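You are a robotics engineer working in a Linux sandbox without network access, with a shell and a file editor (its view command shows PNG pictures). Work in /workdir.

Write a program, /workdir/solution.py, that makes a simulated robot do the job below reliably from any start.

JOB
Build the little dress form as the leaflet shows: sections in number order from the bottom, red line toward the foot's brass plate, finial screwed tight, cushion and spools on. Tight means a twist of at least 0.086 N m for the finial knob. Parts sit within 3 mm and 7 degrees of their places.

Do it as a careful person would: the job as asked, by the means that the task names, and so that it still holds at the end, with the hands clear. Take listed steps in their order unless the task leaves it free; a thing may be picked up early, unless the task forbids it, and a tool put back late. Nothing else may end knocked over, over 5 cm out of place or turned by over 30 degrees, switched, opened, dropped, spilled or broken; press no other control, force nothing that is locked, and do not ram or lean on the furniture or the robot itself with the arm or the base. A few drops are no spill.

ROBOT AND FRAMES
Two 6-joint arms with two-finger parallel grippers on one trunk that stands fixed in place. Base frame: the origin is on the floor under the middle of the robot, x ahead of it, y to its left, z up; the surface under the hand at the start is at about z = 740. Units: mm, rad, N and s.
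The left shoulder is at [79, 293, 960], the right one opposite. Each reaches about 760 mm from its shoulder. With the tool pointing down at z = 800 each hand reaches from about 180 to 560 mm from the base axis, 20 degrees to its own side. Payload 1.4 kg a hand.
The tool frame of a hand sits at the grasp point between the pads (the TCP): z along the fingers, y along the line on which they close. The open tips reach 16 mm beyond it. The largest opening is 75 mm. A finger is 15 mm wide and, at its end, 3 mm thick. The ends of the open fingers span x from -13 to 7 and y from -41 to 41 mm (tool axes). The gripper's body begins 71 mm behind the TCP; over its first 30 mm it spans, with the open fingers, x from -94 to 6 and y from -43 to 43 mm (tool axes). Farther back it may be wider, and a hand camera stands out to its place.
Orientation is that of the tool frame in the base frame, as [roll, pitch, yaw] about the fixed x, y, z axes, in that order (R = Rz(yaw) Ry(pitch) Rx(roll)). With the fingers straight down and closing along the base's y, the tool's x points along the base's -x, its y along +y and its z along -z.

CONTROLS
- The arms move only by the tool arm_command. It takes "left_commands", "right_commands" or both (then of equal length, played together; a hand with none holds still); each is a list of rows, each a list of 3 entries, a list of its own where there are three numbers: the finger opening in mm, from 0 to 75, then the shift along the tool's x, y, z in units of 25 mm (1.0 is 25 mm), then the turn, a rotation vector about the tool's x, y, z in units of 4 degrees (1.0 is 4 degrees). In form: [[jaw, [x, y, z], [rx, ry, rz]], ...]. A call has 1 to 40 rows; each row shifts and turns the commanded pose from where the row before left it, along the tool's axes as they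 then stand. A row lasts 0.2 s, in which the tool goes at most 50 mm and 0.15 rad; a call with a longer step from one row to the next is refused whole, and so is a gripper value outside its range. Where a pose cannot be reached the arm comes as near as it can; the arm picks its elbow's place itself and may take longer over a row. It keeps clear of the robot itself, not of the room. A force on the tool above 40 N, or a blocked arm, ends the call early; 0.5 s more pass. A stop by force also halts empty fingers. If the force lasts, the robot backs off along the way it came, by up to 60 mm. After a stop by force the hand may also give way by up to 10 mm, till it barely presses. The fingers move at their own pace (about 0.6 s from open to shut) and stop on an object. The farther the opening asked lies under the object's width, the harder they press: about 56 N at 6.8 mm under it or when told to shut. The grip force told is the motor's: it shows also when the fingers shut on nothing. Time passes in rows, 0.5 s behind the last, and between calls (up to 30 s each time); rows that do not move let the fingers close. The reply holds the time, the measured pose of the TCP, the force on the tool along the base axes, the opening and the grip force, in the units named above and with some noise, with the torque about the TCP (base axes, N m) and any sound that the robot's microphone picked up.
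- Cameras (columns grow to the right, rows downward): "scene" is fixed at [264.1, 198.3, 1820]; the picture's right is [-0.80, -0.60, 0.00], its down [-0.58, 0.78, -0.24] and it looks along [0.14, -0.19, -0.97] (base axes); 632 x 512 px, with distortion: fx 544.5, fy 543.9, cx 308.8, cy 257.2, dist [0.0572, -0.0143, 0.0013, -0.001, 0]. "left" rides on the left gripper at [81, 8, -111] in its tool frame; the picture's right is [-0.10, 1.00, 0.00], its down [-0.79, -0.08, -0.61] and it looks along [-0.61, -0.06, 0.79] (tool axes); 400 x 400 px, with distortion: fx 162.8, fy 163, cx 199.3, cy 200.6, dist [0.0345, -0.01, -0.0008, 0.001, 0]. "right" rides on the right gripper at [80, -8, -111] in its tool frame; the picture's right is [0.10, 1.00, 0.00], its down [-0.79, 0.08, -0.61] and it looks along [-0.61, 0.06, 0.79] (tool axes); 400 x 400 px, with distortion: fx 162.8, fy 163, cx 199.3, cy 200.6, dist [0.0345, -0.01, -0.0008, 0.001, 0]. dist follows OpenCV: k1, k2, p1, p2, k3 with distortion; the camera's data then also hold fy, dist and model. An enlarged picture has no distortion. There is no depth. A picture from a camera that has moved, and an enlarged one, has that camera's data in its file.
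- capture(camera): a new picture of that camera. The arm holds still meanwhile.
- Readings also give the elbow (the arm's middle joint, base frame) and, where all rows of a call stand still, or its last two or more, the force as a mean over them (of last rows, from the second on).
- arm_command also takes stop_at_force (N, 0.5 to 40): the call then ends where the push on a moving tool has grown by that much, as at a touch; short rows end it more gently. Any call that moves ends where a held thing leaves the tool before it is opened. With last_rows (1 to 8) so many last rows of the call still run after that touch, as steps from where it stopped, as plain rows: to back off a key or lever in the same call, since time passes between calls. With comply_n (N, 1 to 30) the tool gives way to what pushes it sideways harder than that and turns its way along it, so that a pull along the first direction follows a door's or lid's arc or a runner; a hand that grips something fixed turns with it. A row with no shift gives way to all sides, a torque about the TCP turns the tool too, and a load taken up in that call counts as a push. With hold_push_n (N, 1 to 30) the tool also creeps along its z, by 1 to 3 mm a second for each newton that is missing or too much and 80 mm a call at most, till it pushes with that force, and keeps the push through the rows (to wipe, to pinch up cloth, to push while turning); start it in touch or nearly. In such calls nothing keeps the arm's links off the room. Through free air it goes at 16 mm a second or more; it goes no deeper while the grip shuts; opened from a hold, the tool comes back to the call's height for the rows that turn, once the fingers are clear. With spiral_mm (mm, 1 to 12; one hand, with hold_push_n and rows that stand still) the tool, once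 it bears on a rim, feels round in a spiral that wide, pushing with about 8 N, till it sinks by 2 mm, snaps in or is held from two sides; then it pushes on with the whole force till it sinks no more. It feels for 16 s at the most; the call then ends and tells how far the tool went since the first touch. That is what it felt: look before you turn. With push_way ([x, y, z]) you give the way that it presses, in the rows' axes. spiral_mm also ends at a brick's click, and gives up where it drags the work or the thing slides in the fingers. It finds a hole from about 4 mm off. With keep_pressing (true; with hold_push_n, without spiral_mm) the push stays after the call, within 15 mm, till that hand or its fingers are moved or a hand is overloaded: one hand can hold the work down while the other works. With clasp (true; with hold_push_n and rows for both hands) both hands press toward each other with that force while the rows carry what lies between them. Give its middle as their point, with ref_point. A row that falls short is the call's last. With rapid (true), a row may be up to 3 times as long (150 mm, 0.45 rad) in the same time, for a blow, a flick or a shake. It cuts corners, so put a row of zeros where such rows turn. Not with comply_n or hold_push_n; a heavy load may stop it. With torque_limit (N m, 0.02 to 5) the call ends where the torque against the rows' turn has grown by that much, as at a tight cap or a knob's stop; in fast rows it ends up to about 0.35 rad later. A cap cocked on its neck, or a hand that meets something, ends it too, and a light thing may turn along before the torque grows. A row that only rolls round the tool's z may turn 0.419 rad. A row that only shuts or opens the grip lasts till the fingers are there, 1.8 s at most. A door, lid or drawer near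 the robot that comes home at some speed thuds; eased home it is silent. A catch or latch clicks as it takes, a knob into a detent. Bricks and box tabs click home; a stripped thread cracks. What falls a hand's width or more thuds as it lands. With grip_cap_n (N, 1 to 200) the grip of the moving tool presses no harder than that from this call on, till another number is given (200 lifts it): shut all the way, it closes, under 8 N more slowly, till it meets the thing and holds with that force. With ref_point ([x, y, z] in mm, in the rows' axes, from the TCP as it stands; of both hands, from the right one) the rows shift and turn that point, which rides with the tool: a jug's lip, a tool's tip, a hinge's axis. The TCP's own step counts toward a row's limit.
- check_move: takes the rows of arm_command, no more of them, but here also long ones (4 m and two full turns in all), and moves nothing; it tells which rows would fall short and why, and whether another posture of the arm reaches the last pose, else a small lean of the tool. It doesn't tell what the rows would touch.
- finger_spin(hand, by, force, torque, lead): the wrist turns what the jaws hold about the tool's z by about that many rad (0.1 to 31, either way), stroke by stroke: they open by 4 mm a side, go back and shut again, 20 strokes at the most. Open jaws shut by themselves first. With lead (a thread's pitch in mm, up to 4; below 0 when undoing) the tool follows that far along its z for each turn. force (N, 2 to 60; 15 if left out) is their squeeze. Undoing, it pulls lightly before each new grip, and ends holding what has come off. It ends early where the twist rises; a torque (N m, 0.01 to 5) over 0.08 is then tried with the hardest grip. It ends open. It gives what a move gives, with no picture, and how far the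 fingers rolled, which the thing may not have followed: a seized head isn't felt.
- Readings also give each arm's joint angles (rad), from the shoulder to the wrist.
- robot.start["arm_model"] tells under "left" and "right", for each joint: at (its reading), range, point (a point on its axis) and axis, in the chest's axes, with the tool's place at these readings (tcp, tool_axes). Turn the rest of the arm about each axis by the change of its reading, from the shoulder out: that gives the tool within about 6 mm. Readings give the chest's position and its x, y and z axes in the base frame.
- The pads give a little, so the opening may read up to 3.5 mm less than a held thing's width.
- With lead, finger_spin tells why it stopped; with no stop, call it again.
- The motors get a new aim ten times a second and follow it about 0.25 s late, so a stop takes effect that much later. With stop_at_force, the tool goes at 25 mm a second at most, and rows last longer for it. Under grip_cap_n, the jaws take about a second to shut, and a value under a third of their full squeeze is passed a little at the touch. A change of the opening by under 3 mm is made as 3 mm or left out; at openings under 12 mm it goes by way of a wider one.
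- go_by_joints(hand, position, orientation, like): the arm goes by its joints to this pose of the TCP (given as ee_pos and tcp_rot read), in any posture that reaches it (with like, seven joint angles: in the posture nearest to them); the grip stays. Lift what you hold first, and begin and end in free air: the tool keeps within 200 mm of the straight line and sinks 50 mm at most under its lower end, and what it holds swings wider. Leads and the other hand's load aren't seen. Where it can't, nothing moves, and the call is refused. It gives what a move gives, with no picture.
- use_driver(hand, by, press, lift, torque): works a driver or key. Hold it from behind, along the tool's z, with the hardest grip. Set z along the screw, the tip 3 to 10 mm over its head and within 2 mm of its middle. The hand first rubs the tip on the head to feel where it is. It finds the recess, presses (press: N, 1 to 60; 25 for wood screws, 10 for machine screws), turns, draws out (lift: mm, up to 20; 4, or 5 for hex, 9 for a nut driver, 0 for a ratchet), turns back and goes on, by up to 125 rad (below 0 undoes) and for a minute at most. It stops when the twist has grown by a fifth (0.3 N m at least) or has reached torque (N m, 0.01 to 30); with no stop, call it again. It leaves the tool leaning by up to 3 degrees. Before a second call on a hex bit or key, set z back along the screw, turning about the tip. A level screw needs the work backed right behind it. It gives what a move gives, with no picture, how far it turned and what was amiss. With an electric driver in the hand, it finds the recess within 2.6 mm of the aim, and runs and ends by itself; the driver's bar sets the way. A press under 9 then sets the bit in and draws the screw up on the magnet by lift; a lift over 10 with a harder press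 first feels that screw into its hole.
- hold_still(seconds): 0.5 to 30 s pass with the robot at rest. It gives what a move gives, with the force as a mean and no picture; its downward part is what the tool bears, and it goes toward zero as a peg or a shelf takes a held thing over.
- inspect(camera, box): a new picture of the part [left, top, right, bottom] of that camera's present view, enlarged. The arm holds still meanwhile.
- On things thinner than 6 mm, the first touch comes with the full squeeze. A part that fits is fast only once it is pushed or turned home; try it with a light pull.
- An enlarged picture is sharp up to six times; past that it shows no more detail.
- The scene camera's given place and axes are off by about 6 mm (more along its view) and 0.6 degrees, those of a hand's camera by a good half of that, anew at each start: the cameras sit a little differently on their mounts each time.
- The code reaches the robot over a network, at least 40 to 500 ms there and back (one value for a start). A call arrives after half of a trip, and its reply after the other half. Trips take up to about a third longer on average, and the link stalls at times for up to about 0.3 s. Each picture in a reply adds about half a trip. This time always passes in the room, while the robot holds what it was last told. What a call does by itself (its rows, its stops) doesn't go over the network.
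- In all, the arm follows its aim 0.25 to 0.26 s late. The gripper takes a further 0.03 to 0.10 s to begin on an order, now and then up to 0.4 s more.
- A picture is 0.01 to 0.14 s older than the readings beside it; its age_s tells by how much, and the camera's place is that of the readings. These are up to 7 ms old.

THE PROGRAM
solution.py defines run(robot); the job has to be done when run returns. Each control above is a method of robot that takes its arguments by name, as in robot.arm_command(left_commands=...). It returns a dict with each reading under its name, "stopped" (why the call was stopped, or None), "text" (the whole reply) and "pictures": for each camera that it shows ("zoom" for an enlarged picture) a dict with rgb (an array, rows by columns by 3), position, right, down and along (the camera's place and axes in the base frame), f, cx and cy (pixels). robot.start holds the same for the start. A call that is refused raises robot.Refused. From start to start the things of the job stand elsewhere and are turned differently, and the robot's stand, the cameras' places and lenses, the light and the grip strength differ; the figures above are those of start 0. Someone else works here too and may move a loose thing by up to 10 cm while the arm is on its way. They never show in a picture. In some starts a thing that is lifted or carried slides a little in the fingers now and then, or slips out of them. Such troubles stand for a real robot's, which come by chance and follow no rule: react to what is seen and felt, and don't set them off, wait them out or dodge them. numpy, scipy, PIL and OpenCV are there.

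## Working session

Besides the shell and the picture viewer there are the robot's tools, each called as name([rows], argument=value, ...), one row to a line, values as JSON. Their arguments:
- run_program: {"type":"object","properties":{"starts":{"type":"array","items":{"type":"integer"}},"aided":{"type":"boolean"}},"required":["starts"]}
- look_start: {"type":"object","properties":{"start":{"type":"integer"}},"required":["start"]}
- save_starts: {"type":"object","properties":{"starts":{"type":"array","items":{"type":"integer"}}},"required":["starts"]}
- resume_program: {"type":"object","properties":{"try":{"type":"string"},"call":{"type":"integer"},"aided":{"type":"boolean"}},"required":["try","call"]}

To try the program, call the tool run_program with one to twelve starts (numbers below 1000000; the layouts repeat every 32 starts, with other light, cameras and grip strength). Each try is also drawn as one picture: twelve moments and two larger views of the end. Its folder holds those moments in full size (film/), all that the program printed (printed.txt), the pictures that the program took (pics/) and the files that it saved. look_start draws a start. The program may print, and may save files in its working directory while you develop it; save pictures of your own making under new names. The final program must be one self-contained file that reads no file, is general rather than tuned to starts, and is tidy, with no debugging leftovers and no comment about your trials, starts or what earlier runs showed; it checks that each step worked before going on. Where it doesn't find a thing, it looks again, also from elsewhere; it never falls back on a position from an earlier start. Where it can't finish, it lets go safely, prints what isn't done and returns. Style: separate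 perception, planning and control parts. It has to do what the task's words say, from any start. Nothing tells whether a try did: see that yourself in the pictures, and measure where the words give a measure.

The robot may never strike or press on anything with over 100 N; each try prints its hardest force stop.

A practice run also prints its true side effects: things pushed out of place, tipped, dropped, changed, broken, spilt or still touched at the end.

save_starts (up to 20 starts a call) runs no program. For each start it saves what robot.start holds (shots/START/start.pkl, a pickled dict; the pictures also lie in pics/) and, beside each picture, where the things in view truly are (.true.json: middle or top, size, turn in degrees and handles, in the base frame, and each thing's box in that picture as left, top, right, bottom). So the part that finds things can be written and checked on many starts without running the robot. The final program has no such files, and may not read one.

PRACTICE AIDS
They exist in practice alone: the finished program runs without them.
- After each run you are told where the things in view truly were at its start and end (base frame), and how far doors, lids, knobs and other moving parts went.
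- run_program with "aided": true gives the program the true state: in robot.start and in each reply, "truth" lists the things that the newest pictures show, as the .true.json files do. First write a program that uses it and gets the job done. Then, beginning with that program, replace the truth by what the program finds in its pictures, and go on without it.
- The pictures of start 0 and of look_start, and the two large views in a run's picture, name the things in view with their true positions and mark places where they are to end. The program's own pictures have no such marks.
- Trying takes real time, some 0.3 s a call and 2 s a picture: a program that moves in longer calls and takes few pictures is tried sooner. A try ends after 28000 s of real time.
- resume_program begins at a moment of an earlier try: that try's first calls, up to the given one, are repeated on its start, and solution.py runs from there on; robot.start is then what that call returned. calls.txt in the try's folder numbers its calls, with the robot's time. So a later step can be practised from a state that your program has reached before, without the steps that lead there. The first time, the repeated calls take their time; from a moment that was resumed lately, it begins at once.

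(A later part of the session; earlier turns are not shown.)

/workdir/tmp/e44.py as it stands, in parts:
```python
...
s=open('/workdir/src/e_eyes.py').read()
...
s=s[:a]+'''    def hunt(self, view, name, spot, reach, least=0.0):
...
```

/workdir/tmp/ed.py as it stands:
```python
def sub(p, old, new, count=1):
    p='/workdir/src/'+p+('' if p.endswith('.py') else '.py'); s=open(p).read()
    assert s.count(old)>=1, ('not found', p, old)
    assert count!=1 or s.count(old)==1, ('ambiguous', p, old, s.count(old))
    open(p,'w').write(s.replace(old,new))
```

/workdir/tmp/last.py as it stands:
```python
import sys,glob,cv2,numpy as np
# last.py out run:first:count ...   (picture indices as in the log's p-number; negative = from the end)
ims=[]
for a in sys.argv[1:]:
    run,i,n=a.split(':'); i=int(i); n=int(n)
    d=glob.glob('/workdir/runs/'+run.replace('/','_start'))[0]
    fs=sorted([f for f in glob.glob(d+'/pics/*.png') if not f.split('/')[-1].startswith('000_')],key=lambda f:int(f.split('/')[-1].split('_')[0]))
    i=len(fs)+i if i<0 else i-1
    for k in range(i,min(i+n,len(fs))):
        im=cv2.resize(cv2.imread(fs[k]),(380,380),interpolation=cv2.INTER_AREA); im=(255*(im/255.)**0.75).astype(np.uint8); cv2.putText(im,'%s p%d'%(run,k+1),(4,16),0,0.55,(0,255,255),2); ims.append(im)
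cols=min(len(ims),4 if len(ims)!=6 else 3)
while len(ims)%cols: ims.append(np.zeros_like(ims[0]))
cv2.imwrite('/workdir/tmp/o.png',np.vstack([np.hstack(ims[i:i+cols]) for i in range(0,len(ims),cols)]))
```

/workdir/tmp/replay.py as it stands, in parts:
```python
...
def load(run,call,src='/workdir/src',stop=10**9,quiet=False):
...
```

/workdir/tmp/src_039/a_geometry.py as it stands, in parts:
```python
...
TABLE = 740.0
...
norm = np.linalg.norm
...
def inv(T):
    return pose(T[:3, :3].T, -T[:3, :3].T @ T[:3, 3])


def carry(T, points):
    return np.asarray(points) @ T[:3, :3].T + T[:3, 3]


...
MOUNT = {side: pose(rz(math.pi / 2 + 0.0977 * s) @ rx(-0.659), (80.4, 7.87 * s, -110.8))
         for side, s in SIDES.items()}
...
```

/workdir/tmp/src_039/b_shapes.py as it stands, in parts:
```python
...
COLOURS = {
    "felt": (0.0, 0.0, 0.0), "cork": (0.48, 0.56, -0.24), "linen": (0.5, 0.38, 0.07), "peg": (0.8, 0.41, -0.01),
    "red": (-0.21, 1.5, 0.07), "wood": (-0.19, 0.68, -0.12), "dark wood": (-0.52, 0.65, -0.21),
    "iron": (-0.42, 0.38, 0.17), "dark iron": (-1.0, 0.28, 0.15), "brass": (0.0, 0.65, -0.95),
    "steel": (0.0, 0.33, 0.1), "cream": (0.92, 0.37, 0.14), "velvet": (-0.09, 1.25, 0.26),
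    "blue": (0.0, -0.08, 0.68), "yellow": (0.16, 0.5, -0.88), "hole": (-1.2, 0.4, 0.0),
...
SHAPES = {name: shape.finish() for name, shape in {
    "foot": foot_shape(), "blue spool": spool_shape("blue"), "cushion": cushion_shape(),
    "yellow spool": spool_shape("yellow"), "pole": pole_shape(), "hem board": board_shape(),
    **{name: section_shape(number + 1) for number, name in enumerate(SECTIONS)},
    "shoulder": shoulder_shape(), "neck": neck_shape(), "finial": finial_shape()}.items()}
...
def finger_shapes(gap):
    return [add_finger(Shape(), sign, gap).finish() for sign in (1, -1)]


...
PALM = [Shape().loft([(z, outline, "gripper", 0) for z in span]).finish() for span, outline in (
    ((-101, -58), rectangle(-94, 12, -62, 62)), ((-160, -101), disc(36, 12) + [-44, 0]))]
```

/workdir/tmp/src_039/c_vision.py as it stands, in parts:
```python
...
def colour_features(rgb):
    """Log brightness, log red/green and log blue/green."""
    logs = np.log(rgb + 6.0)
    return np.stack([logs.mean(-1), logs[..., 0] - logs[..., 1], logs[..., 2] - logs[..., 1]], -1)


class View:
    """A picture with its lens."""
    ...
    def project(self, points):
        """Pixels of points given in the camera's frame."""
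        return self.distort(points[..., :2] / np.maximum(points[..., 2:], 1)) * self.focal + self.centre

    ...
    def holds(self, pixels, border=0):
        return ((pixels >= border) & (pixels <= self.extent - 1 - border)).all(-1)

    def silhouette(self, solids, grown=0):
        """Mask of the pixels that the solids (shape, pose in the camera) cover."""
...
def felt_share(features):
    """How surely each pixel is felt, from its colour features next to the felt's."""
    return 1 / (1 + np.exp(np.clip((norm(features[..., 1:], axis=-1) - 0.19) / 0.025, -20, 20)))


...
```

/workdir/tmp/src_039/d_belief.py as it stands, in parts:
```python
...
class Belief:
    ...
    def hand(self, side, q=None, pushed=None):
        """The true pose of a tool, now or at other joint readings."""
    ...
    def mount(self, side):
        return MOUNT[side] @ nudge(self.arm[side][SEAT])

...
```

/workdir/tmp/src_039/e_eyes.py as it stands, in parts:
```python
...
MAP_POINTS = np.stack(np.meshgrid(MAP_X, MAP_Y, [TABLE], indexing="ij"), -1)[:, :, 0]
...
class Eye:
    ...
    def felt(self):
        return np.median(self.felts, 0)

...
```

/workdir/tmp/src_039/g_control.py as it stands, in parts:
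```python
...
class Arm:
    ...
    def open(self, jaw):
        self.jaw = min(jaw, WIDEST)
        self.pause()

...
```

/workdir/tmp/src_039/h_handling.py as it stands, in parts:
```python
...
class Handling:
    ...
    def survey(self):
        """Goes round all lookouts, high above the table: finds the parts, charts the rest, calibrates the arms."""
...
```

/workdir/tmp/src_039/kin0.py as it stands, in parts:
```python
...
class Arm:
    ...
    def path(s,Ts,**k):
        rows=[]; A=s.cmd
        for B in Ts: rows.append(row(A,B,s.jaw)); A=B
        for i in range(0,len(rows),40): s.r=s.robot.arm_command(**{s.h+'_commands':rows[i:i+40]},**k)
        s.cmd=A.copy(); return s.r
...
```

View /workdir/tmp/o.png

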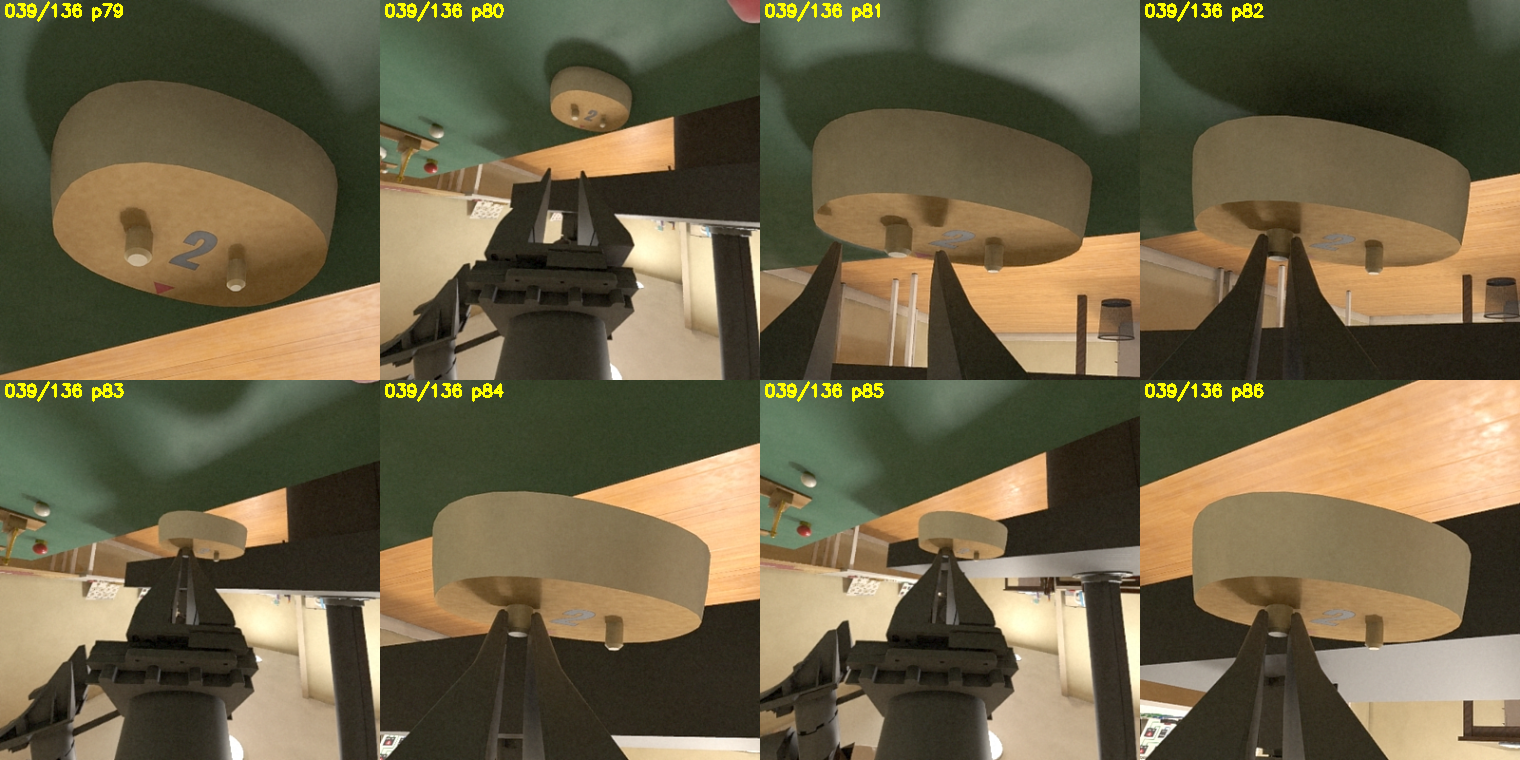

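```bash
cd /workdir && cat > tmp/t49.py <<'E'
"""replays the survey of runs and stores the records:  t49.py 039/136 ..."""
import sys; sys.path.insert(0,'/workdir/tmp')
from replay import *
for run in sys.argv[1:]:
    src='/workdir/tmp/src_039'
    job,r,Z=load(run,0,src,10**9,True)
    try: job.survey()
    except Done as e: print(run,'diverged',e); continue
    out=[]
    for side,eye in job.eyes.items():
        for view,q,pushed,gap in eye.records:
            cam=job.belief.hand(side,q,pushed)@job.belief.mount(side)
            out.append(dict(side=side,image=view.image.astype(np.uint8),focal=view.focal,centre=view.centre,lens=view.lens,cam=cam,felt=eye.felt,q=q,pushed=pushed,gap=gap))
    pickle.dump(dict(records=out,poses=job.belief.poses,arm=job.belief.arm,felts={s:e.felts for s,e in job.eyes.items()}),open('/workdir/tmp/survey_%s.pkl'%run.split('/')[1],'wb'))
    print(run,len(job.belief.poses),[e.felt.round(2) for e in job.eyes.values()],flush=True)
E
(python3 tmp/t49.py 039/136 039/128 039/129 039/131 039/132 039/134 > tmp/a.txt 2>&1 & python3 tmp/t49.py 039/135 039/137 039/138 039/139 039/141 039/143 > tmp/b.txt 2>&1; wait); cat tmp/a.txt tmp/b.txt
```

```text
039/136 16 [array([ 4.2, -0.2, -0.3], dtype=float32), array([ 4.1, -0.3, -0.3], dtype=float32)]
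039/128 16 [array([ 4.5, -0.2, -0.3], dtype=float32), array([ 4.4, -0.2, -0.3], dtype=float32)]
039/129 16 [array([ 4.1, -0.3, -0.3], dtype=float32), array([ 4.2, -0.2, -0.3], dtype=float32)]
039/131 16 [array([ 4.1, -0.2, -0.3], dtype=float32), array([ 4.2, -0.2, -0.3], dtype=float32)]
039/132 16 [array([ 4.4, -0.2, -0.3], dtype=float32), array([ 4.3, -0.2, -0.4], dtype=float32)]
039/134 16 [array([ 4.3, -0.2, -0.4], dtype=float32), array([ 4.4, -0.2, -0.3], dtype=float32)]
039/135 16 [array([ 4.1, -0.2, -0.4], dtype=float32), array([ 4.2, -0.3, -0.3], dtype=float32)]
039/137 16 [array([ 4.2, -0.2, -0.4], dtype=float32), array([ 4.2, -0.2, -0.4], dtype=float32)]
039/138 16 [array([ 4.3, -0.2, -0.4], dtype=float32), array([ 4.2, -0.2, -0.4], dtype=float32)]
039/139 16 [array([ 4.3, -0.2, -0.3], dtype=float32), array([ 4.3, -0.2, -0.4], dtype=float32)]
039/141 16 [array([ 4.2, -0.2, -0.3], dtype=float32), array([ 4.1, -0.2, -0.3], dtype=float32)]
039/143 16 [array([ 4.3, -0.2, -0.4], dtype=float32), array([ 4.1, -0.2, -0.4], dtype=float32)]
```

```bash
cd /workdir && cat > tmp/t50.py <<'E'
import sys,pickle,glob; sys.path.insert(0,'/workdir/src')
from j_job import *
np.set_printoptions(precision=2,suppress=True,linewidth=200)
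def cells(s):
    D=pickle.load(open('/workdir/tmp/survey_%s.pkl'%s,'rb')); out=[]
    ok=(MAP_POINTS[...,0]>230)&(MAP_POINTS[...,0]<420)&(abs(MAP_POINTS[...,1])<420)
    for R in D['records']:
        view=View(R['image'].astype(np.float32),R['focal'],R['centre'],R['lens']); cam=R['cam']
        T=inv(MOUNT[R['side']]); hand=[(sh,T) for sh in PALM+finger_shapes(75)]
        parts=[(SHAPES[n],inv(cam)@P) for n,P in D['poses'].items()]
        pts=carry(inv(cam),MAP_POINTS[ok]); px=view.project(pts)
        hid=view.silhouette(hand+parts,6)
        m=view.holds(px,2)&(pts[:,2]>30)&(cam[2,3]-TABLE>0.45*norm(pts,axis=1))
        u,v=px[m].astype(int).T; keep=~hid[v,u]
        f=colour_features(cv2.GaussianBlur(view.image,(0,0),0.7))[v,u][keep]-R['felt']
        out.append(f)
    return np.vstack(out),D
if __name__=='__main__':
    ims=[]
    for s in (128,129,131,132,134,135,136,137,138,139,141,143):
        f,D=cells(s); row=[]
        for lo,hi in ((-2,-0.8),(-0.8,-0.55),(-0.55,-0.3),(-0.3,0),(0,0.3),(0.3,0.6),(0.6,2)):
            m=(f[:,0]>lo)&(f[:,0]<=hi)
            row.append('%5.1f%% %5.2f %5.2f'%(100*m.mean(),*(np.median(f[m,1:],0) if m.sum()>30 else (0,0))))
        print(s,' | '.join(row),' miss %.1f%%'%(100*(felt_share(f)<0.5).mean()))
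    print({k:v for k,v in COLOURS.items()})
E
python3 tmp/t50.py
```

```text
128   1.6%  0.43 -0.06 |   1.2%  0.43  0.06 |   2.9%  0.34 -0.06 |  31.1%  0.00  0.00 |  57.7%  0.04  0.00 |   4.7%  0.64 -0.22 |   0.8%  0.37  0.14  miss 45.3%
129   1.0%  0.43 -0.06 |   0.8%  0.08 -0.11 |  11.8%  0.03 -0.05 |  49.7%  0.01 -0.01 |  33.2% -0.00  0.02 |   3.3%  0.67 -0.25 |   0.2%  0.56 -0.01  miss 11.8%
131   0.8%  0.45 -0.04 |   0.7%  0.23 -0.09 |   4.8%  0.01 -0.06 |  39.8% -0.01 -0.01 |  50.6% -0.00  0.02 |   2.4%  0.65 -0.17 |   0.9%  0.46  0.11  miss 14.5%
132   0.0%  0.11 -0.16 |   0.8%  0.05 -0.10 |   8.5%  0.02 -0.04 |  47.3%  0.00  0.00 |  43.3% -0.01  0.02 |   0.1%  0.10  0.08 |   0.0%  0.00  0.00  miss 0.0%
134   0.9%  0.45 -0.08 |   0.4%  0.29 -0.01 |   8.5%  0.04 -0.05 |  41.7%  0.01 -0.00 |  45.2% -0.01  0.01 |   2.8%  0.65 -0.26 |   0.4%  0.43  0.10  miss 13.0%
135   0.8%  0.43 -0.03 |   0.9%  0.36 -0.08 |   3.7%  0.06 -0.06 |  27.1%  0.00  0.00 |  57.3%  0.01  0.01 |   9.8%  0.70 -0.31 |   0.3%  0.39  0.15  miss 39.4%
136   0.6%  0.09 -0.24 |  13.7%  0.08 -0.19 |  13.4%  0.06 -0.13 |  28.6%  0.00 -0.02 |  43.2% -0.02  0.02 |   0.2%  0.24  0.09 |   0.3%  0.33  0.18  miss 13.3%
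137   0.0%  0.00  0.00 |   1.1%  0.05 -0.14 |  10.7%  0.03 -0.05 |  47.4%  0.01 -0.01 |  40.9% -0.01  0.02 |   0.0%  0.00  0.00 |   0.0%  0.00  0.00  miss 0.1%
138   0.0%  0.00  0.00 |   1.9%  0.06 -0.13 |  20.1%  0.04 -0.06 |  36.5%  0.01 -0.00 |  41.1% -0.01  0.02 |   0.1%  0.28  0.10 |   0.3%  0.32  0.18  miss 0.7%
139   0.6%  0.39 -0.05 |   0.6%  0.16 -0.08 |   7.5%  0.05 -0.05 |  35.5%  0.01 -0.00 |  51.4% -0.01  0.02 |   4.1%  0.67 -0.27 |   0.2%  0.57 -0.02  miss 13.2%
141   1.3%  0.44 -0.04 |   1.0%  0.43 -0.02 |   2.5%  0.33 -0.04 |  31.3%  0.00 -0.00 |  57.3%  0.01  0.01 |   6.1%  0.71 -0.34 |   0.5%  0.39  0.13  miss 39.4%
143   0.4%  0.36 -0.08 |   0.8%  0.06 -0.14 |   9.2%  0.03 -0.06 |  41.2%  0.01 -0.01 |  46.3% -0.01  0.01 |   1.9%  0.67 -0.26 |   0.2%  0.33  0.17  miss 7.2%
{'felt': (0.0, 0.0, 0.0), 'cork': (0.48, 0.56, -0.24), 'linen': (0.5, 0.38, 0.07), 'peg': (0.8, 0.41, -0.01), 'red': (-0.21, 1.5, 0.07), 'wood': (-0.19, 0.68, -0.12), 'dark wood': (-0.52, 0.65, -0.21), 'iron': (-0.42, 0.38, 0.17), 'dark iron': (-1.0, 0.28, 0.15), 'brass': (0.0, 0.65, -0.95), 'steel': (0.0, 0.33, 0.1), 'cream': (0.92, 0.37, 0.14), 'velvet': (-0.09, 1.25, 0.26), 'blue': (0.0, -0.08, 0.68), 'yellow': (0.16, 0.5, -0.88), 'hole': (-1.2, 0.4, 0.0), 'gripper': (-0.7, 0.33, 0.2)}
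```

```bash
cd /workdir && cat > tmp/e48.py <<'E'
from ed import sub
sub('c_vision','''    """How surely each pixel is felt, from its colour features next to the felt's."""
    return 1 / (1 + np.exp(np.clip((norm(features[..., 1:], axis=-1) - 0.19) / 0.025, -20, 20)))
''','''    """How surely each pixel is felt, from its colour features next to the felt's. Shade is warmer than full light."""
    tint = features[..., 1:] - np.clip(-features[..., :1], 0, 1) * np.float32([0.09, -0.2])
    return 1 / (1 + np.exp(np.clip((norm(tint, axis=-1) - 0.19) / 0.025, -20, 20)))
''')
E
cd tmp && python3 e48.py && cd .. && python3 tmp/t50.py | cut -c1-4,150- | head -12; sed -n 580,680p runs/039_start135/log.txt | cut -c1-170; python3 tmp/last.py 039/135:186:12
```

```text
128  miss 45.2%
129  miss 11.6%
131  miss 14.4%
132  miss 0.0%
134  miss 12.8%
135  miss 39.3%
136  miss 0.6%
137  miss 0.0%
138  miss 0.5%
139  miss 12.9%
141  miss 39.4%
143  miss 6.9%
[c459 p182 t942] ===== add pole 
[c459 p182 t942] plan pole fit left 2.18 0.38 0.00 
[c464 p183 t955] measure pole q=0.69 n=167 px=0.25 True 2.57  chi=1
[c465 p184 t955] measure section 2 q=0.93 n=144 px=1.05 True 1.35  chi=2
[c465 p184 t955] measure section 3 q=0.93 n=93 px=1.42 True 1.21  chi=2
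[c465 p184 t955] measure section 4 q=0.81 n=46 px=2.15 True 0.72  chi=1
[c466 p184 t961] settle [ 2.5  1.  -0.3] 
[c467 p184 t966] settle [-2.3 -1.4 -0.8] 
[c469 p185 t967] measure pole q=0.68 n=188 px=0.27 True 1.47  chi=2
[c469 p185 t967] at [-1.1  0.7 -0.8] 
[c470 p185 t970] gripped pole gap 10.90 width 11.40 force [ 0.  -0.4  0.5] moved [-1.4  1.6 -0.7] 
[c472 p186 t972] measure pole q=0.68 n=167 px=0.27 True 2.76  chi=2
[c472 p186 t972] lifted pole gap 10.90 force [-0.1  0.5 -0.1] moved [-1.5  1.2 -0.6  0.7  0.   0. ] 
[c475 p187 t980] measure pole q=0.73 n=173 px=0.27 True 2.01  chi=0
[c476 p188 t980] measure pole q=0.72 n=165 px=0.36 True 0.83  chi=0
[c476 p188 t980] measure foot q=0.78 n=146 px=0.45 True 3.58  chi=1
[c478 p189 t986] measure pole q=0.70 n=161 px=0.36 True 0.81  chi=0
[c478 p189 t986] measure foot q=0.80 n=145 px=0.44 True 1.30  chi=1
[c478 p189 t986] align [ 1.6  5.7 37.2  1.2 -0.7  0.2] 
[c480 p190 t992] measure pole q=0.68 n=155 px=0.36 True 0.80  chi=1
[c480 p190 t992] measure foot q=0.77 n=147 px=0.44 True 1.05  chi=4
[c480 p190 t992] align [ 3.4  6.1 36.8  1.2 -0.7  0.4] 
[c482 p191 t997] measure pole q=0.73 n=163 px=0.37 True 0.80  chi=2
[c482 p191 t997] measure foot q=0.76 n=143 px=0.44 True 1.09  chi=1
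[c482 p191 t997] align [ 5.   6.4 36.8  1.4 -1.2  0.1] 
[c484 p192 t1002] measure pole q=0.72 n=163 px=0.37 True 0.80  chi=1
[c484 p192 t1002] measure foot q=0.76 n=140 px=0.44 True 1.03  chi=1
[c484 p192 t1002] align [ 6.2  6.6 36.7  1.2 -1.6  0.1] 
[c485 p192 t1011] down 15.50 [31.4  6.  32.3] force [-2.6 -0.9 15.4] 
[c486 p192 t1018] down 15.50 [36.   8.3 29.8] force [ 1.1 -2.7  8.8] 
[c487 p192 t1026] down 15.50 [16.2  0.1 13.1] force [ 0.  -1.4  8.6] 
[c488 p192 t1030] down 15.50 [16.8  0.8 13.5] force [-0.3 -0.7  7.5] 
[c489 p192 t1035] down 15.50 [17.8  0.2 13. ] force [-1.2 -0.6  7.2] 
[c491 p193 t1037] measure pole q=0.28 n=64 px=0.38 False 0.81  chi=1
[c491 p193 t1037] measure pole q=0.32 n=72 px=0.38 False 2.00  chi=1
[c491 p193 t1037] measure pole q=0.32 n=71 px=0.38 False 5.84  chi=1
[c491 p193 t1037] measure pole q=0.44 n=109 px=0.38 True 13.58  chi=8
[c491 p193 t1037] measure foot q=0.86 n=135 px=0.40 True 1.38  chi=2
[c491 p193 t1037] seated [-0.6 -0.4 15.6 -0.2  7.5 -1.3] 
[c494 p194 t1046] measure pole q=0.74 n=167 px=0.36 True 0.93  chi=27
[c494 p194 t1046] measure foot q=0.84 n=125 px=0.38 True 1.48  chi=1
[c494 p194 t1046] align [ 1.  -0.2  8.6  0.   3.2 -0.6] 
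[c495 p194 t1052] down -0.50 [ 1.9 -0.6 -0.7] force [0.1 2.  7.9] 
[c497 p195 t1054] measure pole q=0.75 n=175 px=0.35 True 0.81  chi=3
[c497 p195 t1054] measure foot q=0.81 n=98 px=0.37 True 1.30  chi=0
[c497 p195 t1054] seated [ 1.3 -0.1 -0.  -0.3 -0.4 -0.1] 
[c498 p195 t1057] SETBACK a pose is out of reach 
[c501 p196 t1060] measure foot q=0.71 n=118 px=1.12 True 1.01  chi=3
[c501 p196 t1060] measure shoulder q=0.47 n=10 px=3.97 False 2.44  chi=3
[c501 p196 t1060] measure section 1 q=0.63 n=22 px=3.45 True 2.05  chi=2
[c501 p196 t1060] measure hem board q=0.69 n=24 px=2.51 True 1.15  chi=3
[c501 p196 t1060] measure section 7 q=0.75 n=37 px=2.37 True 1.18  chi=1
[c501 p196 t1060] measure section 3 q=0.94 n=91 px=1.50 True 0.81  chi=1
[c501 p196 t1060] measure finial q=0.93 n=14 px=2.97 True 0.77  chi=0
[c501 p196 t1060] measure neck q=0.60 n=12 px=2.84 True 0.82  chi=0
[c502 p197 t1060] measure pole q=0.05 n=17 px=0.30 False 3.91  chi=0
[c502 p197 t1060] measure pole q=0.30 n=61 px=0.30 False 11.64  chi=0
[c502 p197 t1060] measure pole q=0.24 n=50 px=0.30 False 27.15  chi=0
[c505 p198 t1069] measure section 3 q=0.89 n=71 px=1.68 True 1.77  chi=1
[c505 p198 t1069] measure section 4 q=0.76 n=36 px=2.16 True 0.92  chi=2
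[c505 p198 t1069] measure neck q=0.58 n=11 px=2.97 True 1.02  chi=0
[c506 p199 t1069] measure pole q=0.03 n=10 px=0.30 False 1.99  chi=0
[c506 p199 t1069] measure pole q=0.09 n=20 px=0.30 False 5.84  chi=0
[c506 p199 t1069] measure pole q=0.04 n=12 px=0.30 False 13.58  chi=0
[c506 p199 t1069] SETBACK the pole isn't in the hand as it should be 
[c509 p200 t1074] measure section 3 q=0.90 n=73 px=1.75 True 1.37  chi=1
[c509 p200 t1074] measure section 4 q=0.80 n=39 px=2.23 True 0.88  chi=1
[c509 p200 t1074] measure neck q=0.70 n=14 px=3.04 True 0.98  chi=0
[c510 p201 t1074] measure pole q=0.05 n=15 px=0.30 False 3.91  chi=0
[c510 p201 t1074] measure pole q=0.16 n=43 px=0.30 False 11.64  chi=0
[c510 p201 t1074] measure pole q=0.20 n=35 px=0.30 False 27.15  chi=0
[c513 p202 t1079] measure section 4 q=0.84 n=43 px=2.19 True 1.43  chi=3
[c513 p202 t1079] measure neck q=0.62 n=13 px=2.94 True 1.27  chi=1
[c514 p203 t1079] measure pole q=0.03 n=9 px=0.30 False 1.99  chi=1
[c514 p203 t1079] measure pole q=0.02 n=8 px=0.30 False 5.84  chi=1
[c514 p203 t1079] measure pole q=0.06 n=17 px=0.30 False 13.58  chi=1
[c514 p203 t1079] SETBACK the pole isn't in the hand as it should be 
[c517 p204 t1084] measure section 4 q=0.85 n=43 px=2.27 True 1.46  chi=1
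[c517 p204 t1084] measure neck q=0.63 n=13 px=3.02 True 1.28  chi=0
[c518 p205 t1084] measure pole q=0.05 n=16 px=0.30 False 3.91  chi=0
[c518 p205 t1084] measure pole q=0.09 n=26 px=0.30 False 11.64  chi=0
[c518 p205 t1084] measure pole q=0.32 n=32 px=0.30 False 27.15  chi=0
[c521 p206 t1089] measure section 4 q=0.79 n=41 px=2.20 True 1.47  chi=2
[c521 p206 t1089] measure neck q=0.69 n=15 px=2.89 True 1.29  chi=1
[c522 p207 t1089] measure pole q=0.03 n=9 px=0.30 False 1.99  chi=1
[c522 p207 t1089] measure pole q=0.02 n=7 px=0.30 False 5.84  chi=1
[c522 p207 t1089] measure pole q=0.04 n=12 px=0.30 False 13.58  chi=1
[c522 p207 t1089] SETBACK the pole isn't in the hand as it should be 
[c525 p208 t1095] measure section 4 q=0.83 n=44 px=2.27 True 1.47  chi=2
[c525 p208 t1095] measure neck q=0.71 n=15 px=2.96 True 1.27  chi=0
[c526 p209 t1095] measure pole q=0.05 n=15 px=0.30 False 3.91  chi=0
[c526 p209 t1095] measure pole q=0.09 n=26 px=0.30 False 11.64  chi=0
[c526 p209 t1095] measure pole q=0.45 n=40 px=0.30 False 27.15  chi=0
[c529 p210 t1100] measure section 4 q=0.78 n=51 px=1.86 True 1.62  chi=2
[c530 p211 t1100] measure pole q=0.02 n=7 px=0.30 False 1.99  chi=2
[c530 p211 t1100] measure pole q=0.03 n=9 px=0.30 False 5.84  chi=2
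[c530 p211 t1100] measure pole q=0.02 n=5 px=0.30 False 13.58  chi=2
[c530 p211 t1100] SETBACK the pole isn't in the hand as it should be 
[c535 p211 t1112] END ['yellow spool'] False False 
[c535 p211 t1112] cpu 70.17 
```

View /workdir/tmp/o.png

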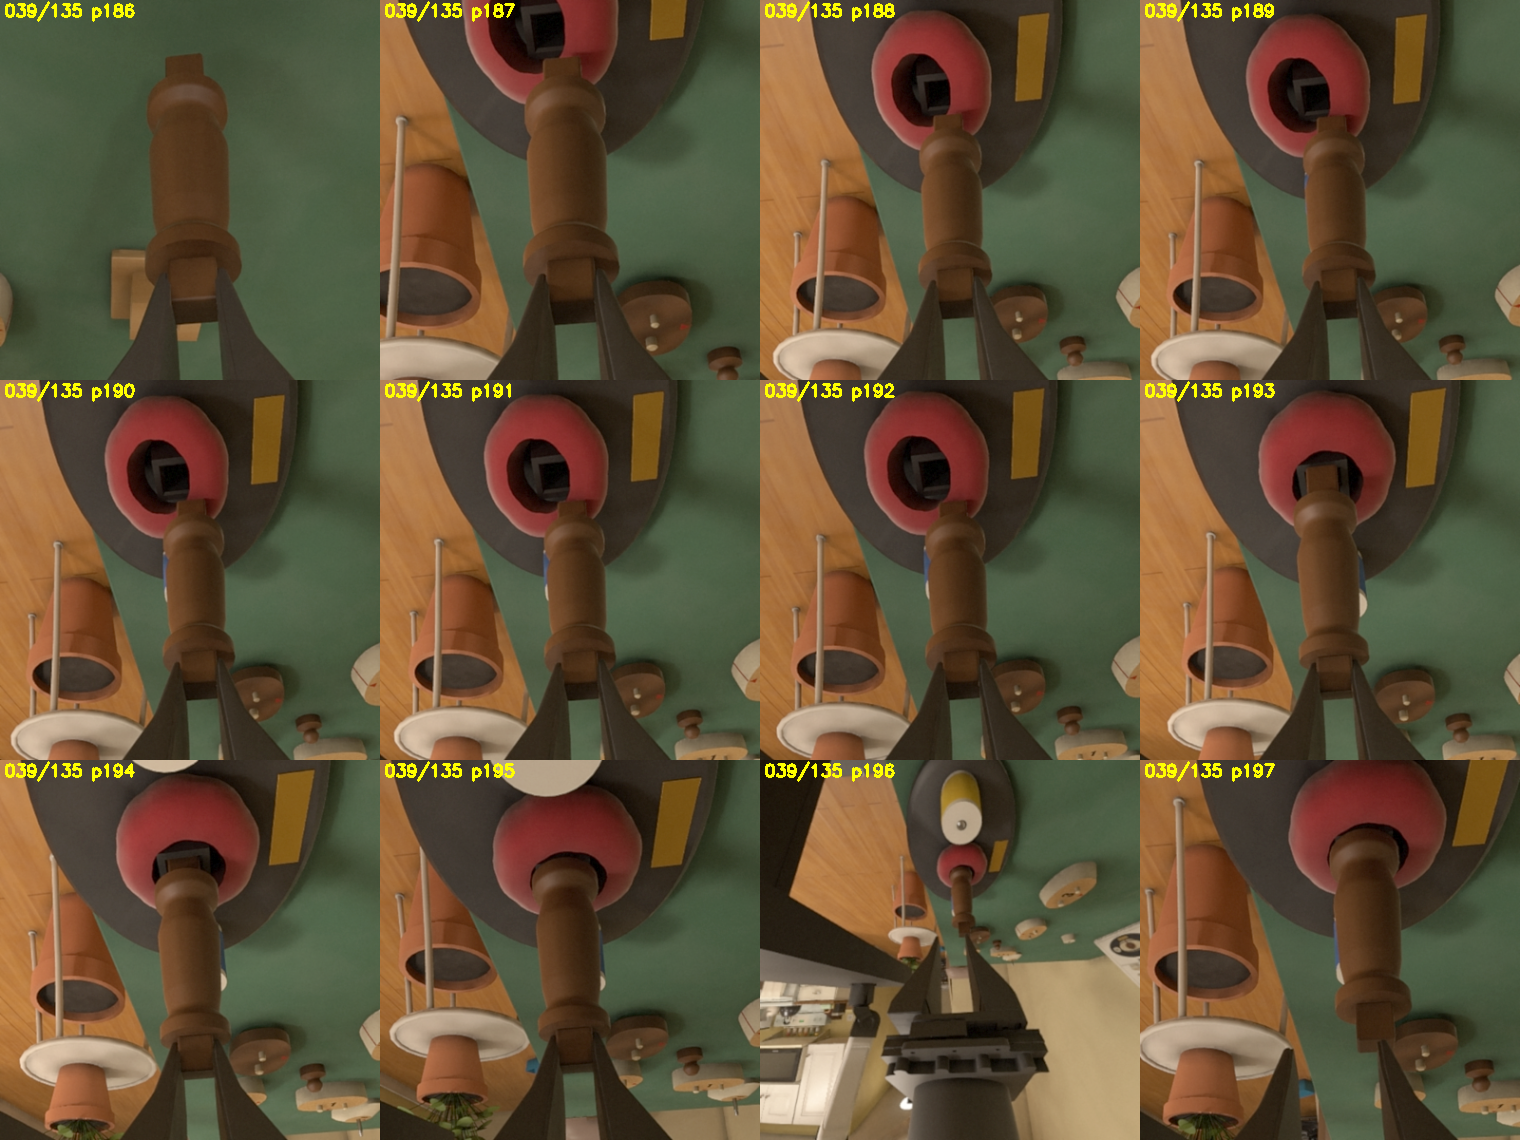

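```bash
cd /workdir && cat tmp/t2.py; python3 tmp/t2.py 039/135 left 472 500 | cut -c1-220; python3 - <<'E'
import pickle
L=pickle.load(open('/workdir/runs/039_start135/log.pkl','rb'))
for i in (477,485,497,498,499):
    print(i,L[i][0],L[i][2].get('text','')[:600].replace('\n',' | '))
E
```

```text
import sys,pickle; sys.path.insert(0,'/workdir/src')
from z_dev import *
np.set_printoptions(precision=3,suppress=True,linewidth=200)
run,side,a,b=sys.argv[1],sys.argv[2],int(sys.argv[3]),int(sys.argv[4])
L=pickle.load(open('/workdir/runs/%s/log.pkl'%run.replace('/','_start'),'rb'))
for i in range(a,b):
    n,k,rr=L[i]
    if side+'_joint angles' in rr:
        q=np.delete(rr[side+'_joint angles'],2)-np.array([0,0,1,1,1,0])*math.pi/2
        if side=='left': q=q*[-1,1,1,1,-1,-1]
        extra=''
        if n=='go_by_joints':
            T=pose(Rotation.from_euler('xyz',k['orientation']).as_matrix(),k['position']); extra='aim %s'%joints(side,T)[0]
        if n=='arm_command': extra='rows %d'%len(k.get(side+'_commands',[]))
        print(i,n[:6],'t%.2f'%rr['time'],q,np.round(rr[side+'_ee_pos'],1),extra,rr['stopped'] or '')
    for c,p in (rr.get('pictures') or {}).items():
        T=pose(np.array([p['right'],p['down'],p['along']]).T,p['position'])@inv(MOUNT[side])
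        print(i,n[:6],'t%.2f'%rr.get('time',0),joints(side,T)[0],T[:3,3].round(1),'age',p.get('age_s'))
472 inspec t0.00 [-0.385  0.546  0.029 -0.902 -0.216 -0.525] [470.1 149.3 862.1] age 0.021
473 arm_co t978.80 [-0.749  0.457  0.005 -0.733  0.278  0.803] [356.2   4.7 898.8] rows 27 
474 go_by_ t979.90 [-0.749  0.457  0.007 -0.733  0.278  0.803] [355.3   4.6 898.7] aim [-0.754  0.461  0.02  -0.744  0.281  0.805] 
475 inspec t0.00 [-0.751  0.457  0.005 -0.731  0.278  0.802] [355.    4.  899.3] age 0.021
476 inspec t0.00 [-0.751  0.458  0.004 -0.731  0.278  0.802] [355.    4.  899.3] age 0.025
477 arm_co t986.20 [-0.757  0.443  0.057 -0.8    0.265  0.794] [355.1   2.9 892.1] rows 20 
478 inspec t0.00 [-0.758  0.443  0.054 -0.796  0.265  0.794] [355.    2.3 893.1] age 0.02
479 arm_co t991.60 [-0.759  0.445  0.057 -0.805  0.264  0.789] [355.3   1.3 892. ] rows 19 
480 inspec t0.00 [-0.761  0.445  0.054 -0.802  0.264  0.788] [355.    0.7 892.7] age 0.048
481 arm_co t997.00 [-0.759  0.438  0.071 -0.822  0.271  0.792] [355.    0.8 891.5] rows 19 
482 inspec t0.00 [-0.76   0.437  0.069 -0.818  0.27   0.792] [354.7   0.  892.4] age 0.039
483 arm_co t1002.40 [-0.756  0.44   0.073 -0.827  0.278  0.794] [355.5  -0.  891.1] rows 19 
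484 inspec t0.00 [-0.757  0.438  0.07  -0.823  0.278  0.794] [355.4  -0.6 892.1] age 0.044
485 arm_co t1011.20 [-0.768  0.454  0.084 -0.901  0.323  0.792] [356.4 -17.9 887. ] rows 36 
486 arm_co t1018.50 [-0.771  0.463  0.084 -0.922  0.323  0.785] [358.2 -21.7 883.6] rows 32 
487 arm_co t1025.50 [-0.764  0.482  0.108 -0.901  0.304  0.792] [352.   -7.8 867.8] rows 30 
488 arm_co t1030.40 [-0.766  0.48   0.11  -0.904  0.302  0.798] [352.1  -8.  867.7] rows 20 
489 arm_co t1034.90 [-0.766  0.487  0.099 -0.896  0.306  0.796] [352.3  -8.9 867.5] rows 18 
490 arm_co t1036.60 [-0.768  0.487  0.099 -0.899  0.313  0.796] [351.7 -11.1 867.9] rows 4 
491 inspec t0.00 [-0.77   0.487  0.096 -0.895  0.312  0.795] [351.2 -11.7 868.8] age 0.033
492 arm_co t1040.80 [-0.712  0.405  0.263 -1.067  0.41   0.808] [352.7  -1.3 865.7] rows 12 
493 arm_co t1045.50 [-0.707  0.412  0.274 -1.086  0.421  0.806] [352.2  -1.2 861. ] rows 19 
494 inspec t0.00 [-0.709  0.411  0.271 -1.082  0.421  0.805] [352.   -1.8 862.1] age 0.05
495 arm_co t1052.40 [-0.674  0.398  0.363 -1.194  0.482  0.81 ] [352.2   4.7 851.1] rows 26 
496 arm_co t1054.00 [-0.674  0.396  0.363 -1.196  0.484  0.81 ] [352.4   4.  851.5] rows 3 
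497 inspec t0.00 [-0.675  0.396  0.36  -1.192  0.484  0.809] [352.1   3.3 852.4] age 0.048
498 arm_co t1056.80 [-0.67   0.394  0.363 -1.196  0.484  0.808] [353.7   4.7 852.6] rows 3 
499 arm_co t1058.40 [-0.67   0.394  0.363 -1.196  0.484  0.808] [353.7   4.7 852.6] rows 3 
477 arm_command time: 986.2 | left_ee_pos: [355.1, 2.9, 892.1] | left_tcp_rot: [3.105, 0.394, 1.543] | left_force: [0.2, -0.2, 5.3] | left_torque: [0.06, 0.03, -0.03] | left_finger_gap: 10.9 | left_grasp_force: 52.7 | left_joint angles: [0.757, 0.443, 0.0, 1.628, 0.771, 1.306, -0.794] | left_elbow: [157.0, 207.9, 1198.0] | right_ee_pos: [248.3, -429.1, 1001.4] | right_tcp_rot: [3.141, 0.211, 2.545] | right_force: [0.7, 0.5, -0.1] | right_torque: [-0.02, -0.04, -0.03] | right_finger_gap: 41.6 | right_grasp_force: 0.1 | right_joint angles: [-0.602, -0.188, 0.0, 1.895, 1.223, 1.571, -0.003] | right_elbow: [36.1, -283.1, 1218.9] | left joints all
485 arm_command time: 1011.2 | left_ee_pos: [356.4, -17.9, 887.0] | left_tcp_rot: [3.089, 0.478, 1.508] | left_force: [-2.6, -0.9, 15.4] | left_torque: [0.16, 0.09, 0.01] | left_finger_gap: 10.9 | left_grasp_force: 52.8 | left_joint angles: [0.768, 0.454, 0.0, 1.655, 0.67, 1.248, -0.792] | left_elbow: [157.9, 206.0, 1196.9] | right_ee_pos: [248.1, -429.1, 1001.6] | right_tcp_rot: [3.141, 0.211, 2.545] | right_force: [0.2, 0.0, 0.1] | right_torque: [-0.03, -0.04, 0.03] | right_finger_gap: 41.6 | right_grasp_force: 0.1 | right_joint angles: [-0.602, -0.19, 0.0, 1.895, 1.225, 1.569, -0.003] | right_elbow: [34.9, -283.0, 1219.0] | left joints all
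497 inspect 2.76 times; it has an f, cx and cy of its own
498 arm_command time: 1056.8 | left_ee_pos: [353.7, 4.7, 852.6] | left_tcp_rot: [3.121, 0.641, 1.545] | left_force: [-0.2, 0.7, -0.1] | left_mean force: [-0.25, -0.07, 0.48] | left_torque: [0.01, 0.0, 0.01] | left_finger_gap: 24.7 | left_grasp_force: 0.1 | left_joint angles: [0.67, 0.394, 0.0, 1.934, 0.375, 1.087, -0.808] | left_elbow: [155.0, 224.0, 1204.1] | left hand out of reach, approached as far as the arm can: row 1 (row 1: the arm can't take that pose from this posture; short by 0.0 mm and 0.052 rad) | right_ee_pos: [247.8, -429.0, 1001.8] | right_tcp_rot: [3.141, 0.211, 2.545] | right_force: [0.4, 0.4, 0.8] | right_mean force: 
499 arm_command time: 1058.4 | left_ee_pos: [353.7, 4.7, 852.6] | left_tcp_rot: [3.121, 0.641, 1.545] | left_force: [0.5, 0.2, 0.3] | left_mean force: [-0.27, 0.2, 0.29] | left_torque: [0.02, 0.01, 0.03] | left_finger_gap: 24.7 | left_grasp_force: 0.1 | left_joint angles: [0.67, 0.394, 0.0, 1.934, 0.375, 1.087, -0.808] | left_elbow: [155.0, 224.0, 1204.1] | right_ee_pos: [247.8, -429.0, 1001.8] | right_tcp_rot: [3.141, 0.211, 2.545] | right_force: [0.0, -0.3, 0.0] | right_mean force: [0.2, 0.12, -0.34] | right_torque: [-0.01, 0.0, 0.01] | right_finger_gap: 41.6 | right_grasp_force: 0.1 | right_joint angles: [-0.602, -0.192, 0.0, 1.895, 1.225,
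```

```bash
cd /workdir && sed -n 515,580p runs/039_start135/log.txt | grep -v "measure \(section\|neck\|finial\|hem\|shoulder\)" | cut -c1-170; python3 tmp/last.py 039/135:166:8
```

```text
[c403 p162 t798] ===== add cushion 
[c403 p162 t798] plan cushion fit left 3.56 0.48 0.01 
[c408 p163 t815] measure cushion q=0.83 n=262 px=0.22 True 2.55  chi=1
[c409 p164 t815] measure pole q=0.86 n=94 px=0.97 True 0.76  chi=1
[c410 p164 t821] settle [-1.4 -1.2 -1.3] 
[c412 p165 t823] measure cushion q=0.79 n=243 px=0.23 True 1.41  chi=2
[c412 p165 t823] at [ 3.  -0.7  1.2] 
[c413 p165 t825] again glide [1.8 0.3 0.9] 
[c414 p165 t828] gripped cushion gap 57.20 width 57.80 force [0.3 0.5 0.8] moved [ 1.2 -0.3  0.7] 
[c416 p166 t830] measure cushion q=0.67 n=201 px=0.23 True 3.31  chi=2
[c416 p166 t830] lifted cushion gap 57.20 force [-0.6  1.1 -1.1] moved [ 1.4 -2.4  0.3  1.5  0.6 -0. ] 
[c419 p167 t838] measure cushion q=0.67 n=199 px=0.23 True 2.38  chi=2
[c420 p168 t838] measure cushion q=0.70 n=169 px=0.30 True 0.88  chi=0
[c420 p168 t838] measure foot q=0.70 n=142 px=0.34 True 3.56  chi=2
[c422 p169 t844] measure cushion q=0.69 n=185 px=0.27 True 0.88  chi=0
[c422 p169 t844] measure foot q=0.62 n=78 px=0.29 True 1.29  chi=2
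[c422 p169 t844] align [-0.7  1.5 26.7  0.  -0.   0. ] 
[c424 p170 t849] measure cushion q=0.72 n=192 px=0.27 True 0.86  chi=0
[c424 p170 t849] measure foot q=0.55 n=69 px=0.29 True 1.00  chi=3
[c424 p170 t849] align [-0.5 -0.8 25.7 -0.2  0.3 -0. ] 
[c425 p170 t856] down 17.50 [-3.9  3.1 12.3] force [ 1.3 -0.2 -0.5] 
[c426 p170 t862] down -0.50 [-1.3  1.2  4.7] force [-1.2  1.5  6.1] 
[c427 p170 t868] down -0.50 [-2.3 -1.2  0.3] force [0.  0.6 3.6] 
[c429 p171 t869] measure cushion q=0.39 n=102 px=0.27 False 0.86  chi=3
[c429 p171 t869] measure cushion q=0.39 n=92 px=0.27 False 2.37  chi=3
[c429 p171 t869] measure cushion q=0.54 n=111 px=0.27 True 7.02  chi=3
[c429 p171 t869] measure foot q=0.37 n=45 px=0.27 True 1.18  chi=5
[c429 p171 t869] seated [-1.1 -1.7 -1.7  7.7  2.4 -0.2] 
[c432 p172 t874] measure cushion q=0.42 n=119 px=0.27 True 2.41  chi=7
[c432 p172 t874] measure foot q=0.38 n=61 px=0.27 True 1.18  chi=4
[c432 p172 t874] left [-1.5 -0.3 -1.   1.7 -0.3 -0. ] 
[c432 p172 t874] ===== add yellow spool 
[c432 p172 t874] plan yellow spool fit right 1.87 0.38 0.00 
[c437 p173 t888] measure yellow spool q=0.92 n=309 px=0.19 True 2.42  chi=1
[c439 p174 t895] settle [-0.4 -0.9 -0.6] 
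[c441 p175 t897] measure yellow spool q=0.84 n=271 px=0.19 True 1.36  chi=2
[c441 p175 t897] at [ 0.3 -0.3 -1.5] 
[c442 p175 t900] gripped yellow spool gap 27.80 width 28.57 force [0.3 0.  1.5] moved [ 1.  -0.4 -0.1] 
[c444 p176 t902] measure yellow spool q=0.80 n=233 px=0.19 True 2.80  chi=1
[c444 p176 t902] lifted yellow spool gap 27.80 force [-0.1  1.2 -1.4] moved [ 0.7 -0.5 -0.  -0.  -0.1 -0. ] 
[c447 p177 t910] measure yellow spool q=0.75 n=218 px=0.19 True 2.03  chi=0
[c448 p178 t910] measure yellow spool q=0.74 n=182 px=0.31 True 0.79  chi=0
[c448 p178 t910] measure foot q=0.69 n=71 px=0.30 True 3.54  chi=1
[c450 p179 t917] measure yellow spool q=0.75 n=198 px=0.29 True 0.80  chi=0
[c450 p179 t917] measure foot q=0.61 n=54 px=0.26 True 1.24  chi=1
[c450 p179 t917] align [ 0.5  1.4 41.2  0.2  0.   0. ] 
[c452 p180 t922] measure yellow spool q=0.76 n=200 px=0.29 True 0.79  chi=0
[c452 p180 t922] measure foot q=0.61 n=55 px=0.25 True 1.08  chi=25
[c452 p180 t922] align [ 0.9  0.  38.3  0.1  0.2 -0. ] 
[c453 p180 t928] down 31.90 [-0.5  2.  23.5] force [ 0.6  0.9 -1.2] 
[c454 p180 t936] down -0.50 [-0.8  0.4  0.3] force [-1.3 -0.6  2.6] 
[c456 p181 t938] measure yellow spool q=0.76 n=219 px=0.23 True 0.79  chi=0
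[c456 p181 t938] measure foot q=0.78 n=30 px=0.17 True 1.27  chi=5
[c456 p181 t938] seated [-1.2 -0.3  0.   0.2 -0.   0. ] 
[c459 p182 t942] measure yellow spool q=0.91 n=291 px=0.23 True 2.33  chi=1
[c459 p182 t942] measure foot q=0.91 n=36 px=0.18 True 1.20  chi=1
[c459 p182 t942] left [-1.1 -0.5 -0.1 -0.1 -0.3 -0. ] 
[c459 p182 t942] ===== add pole 
```

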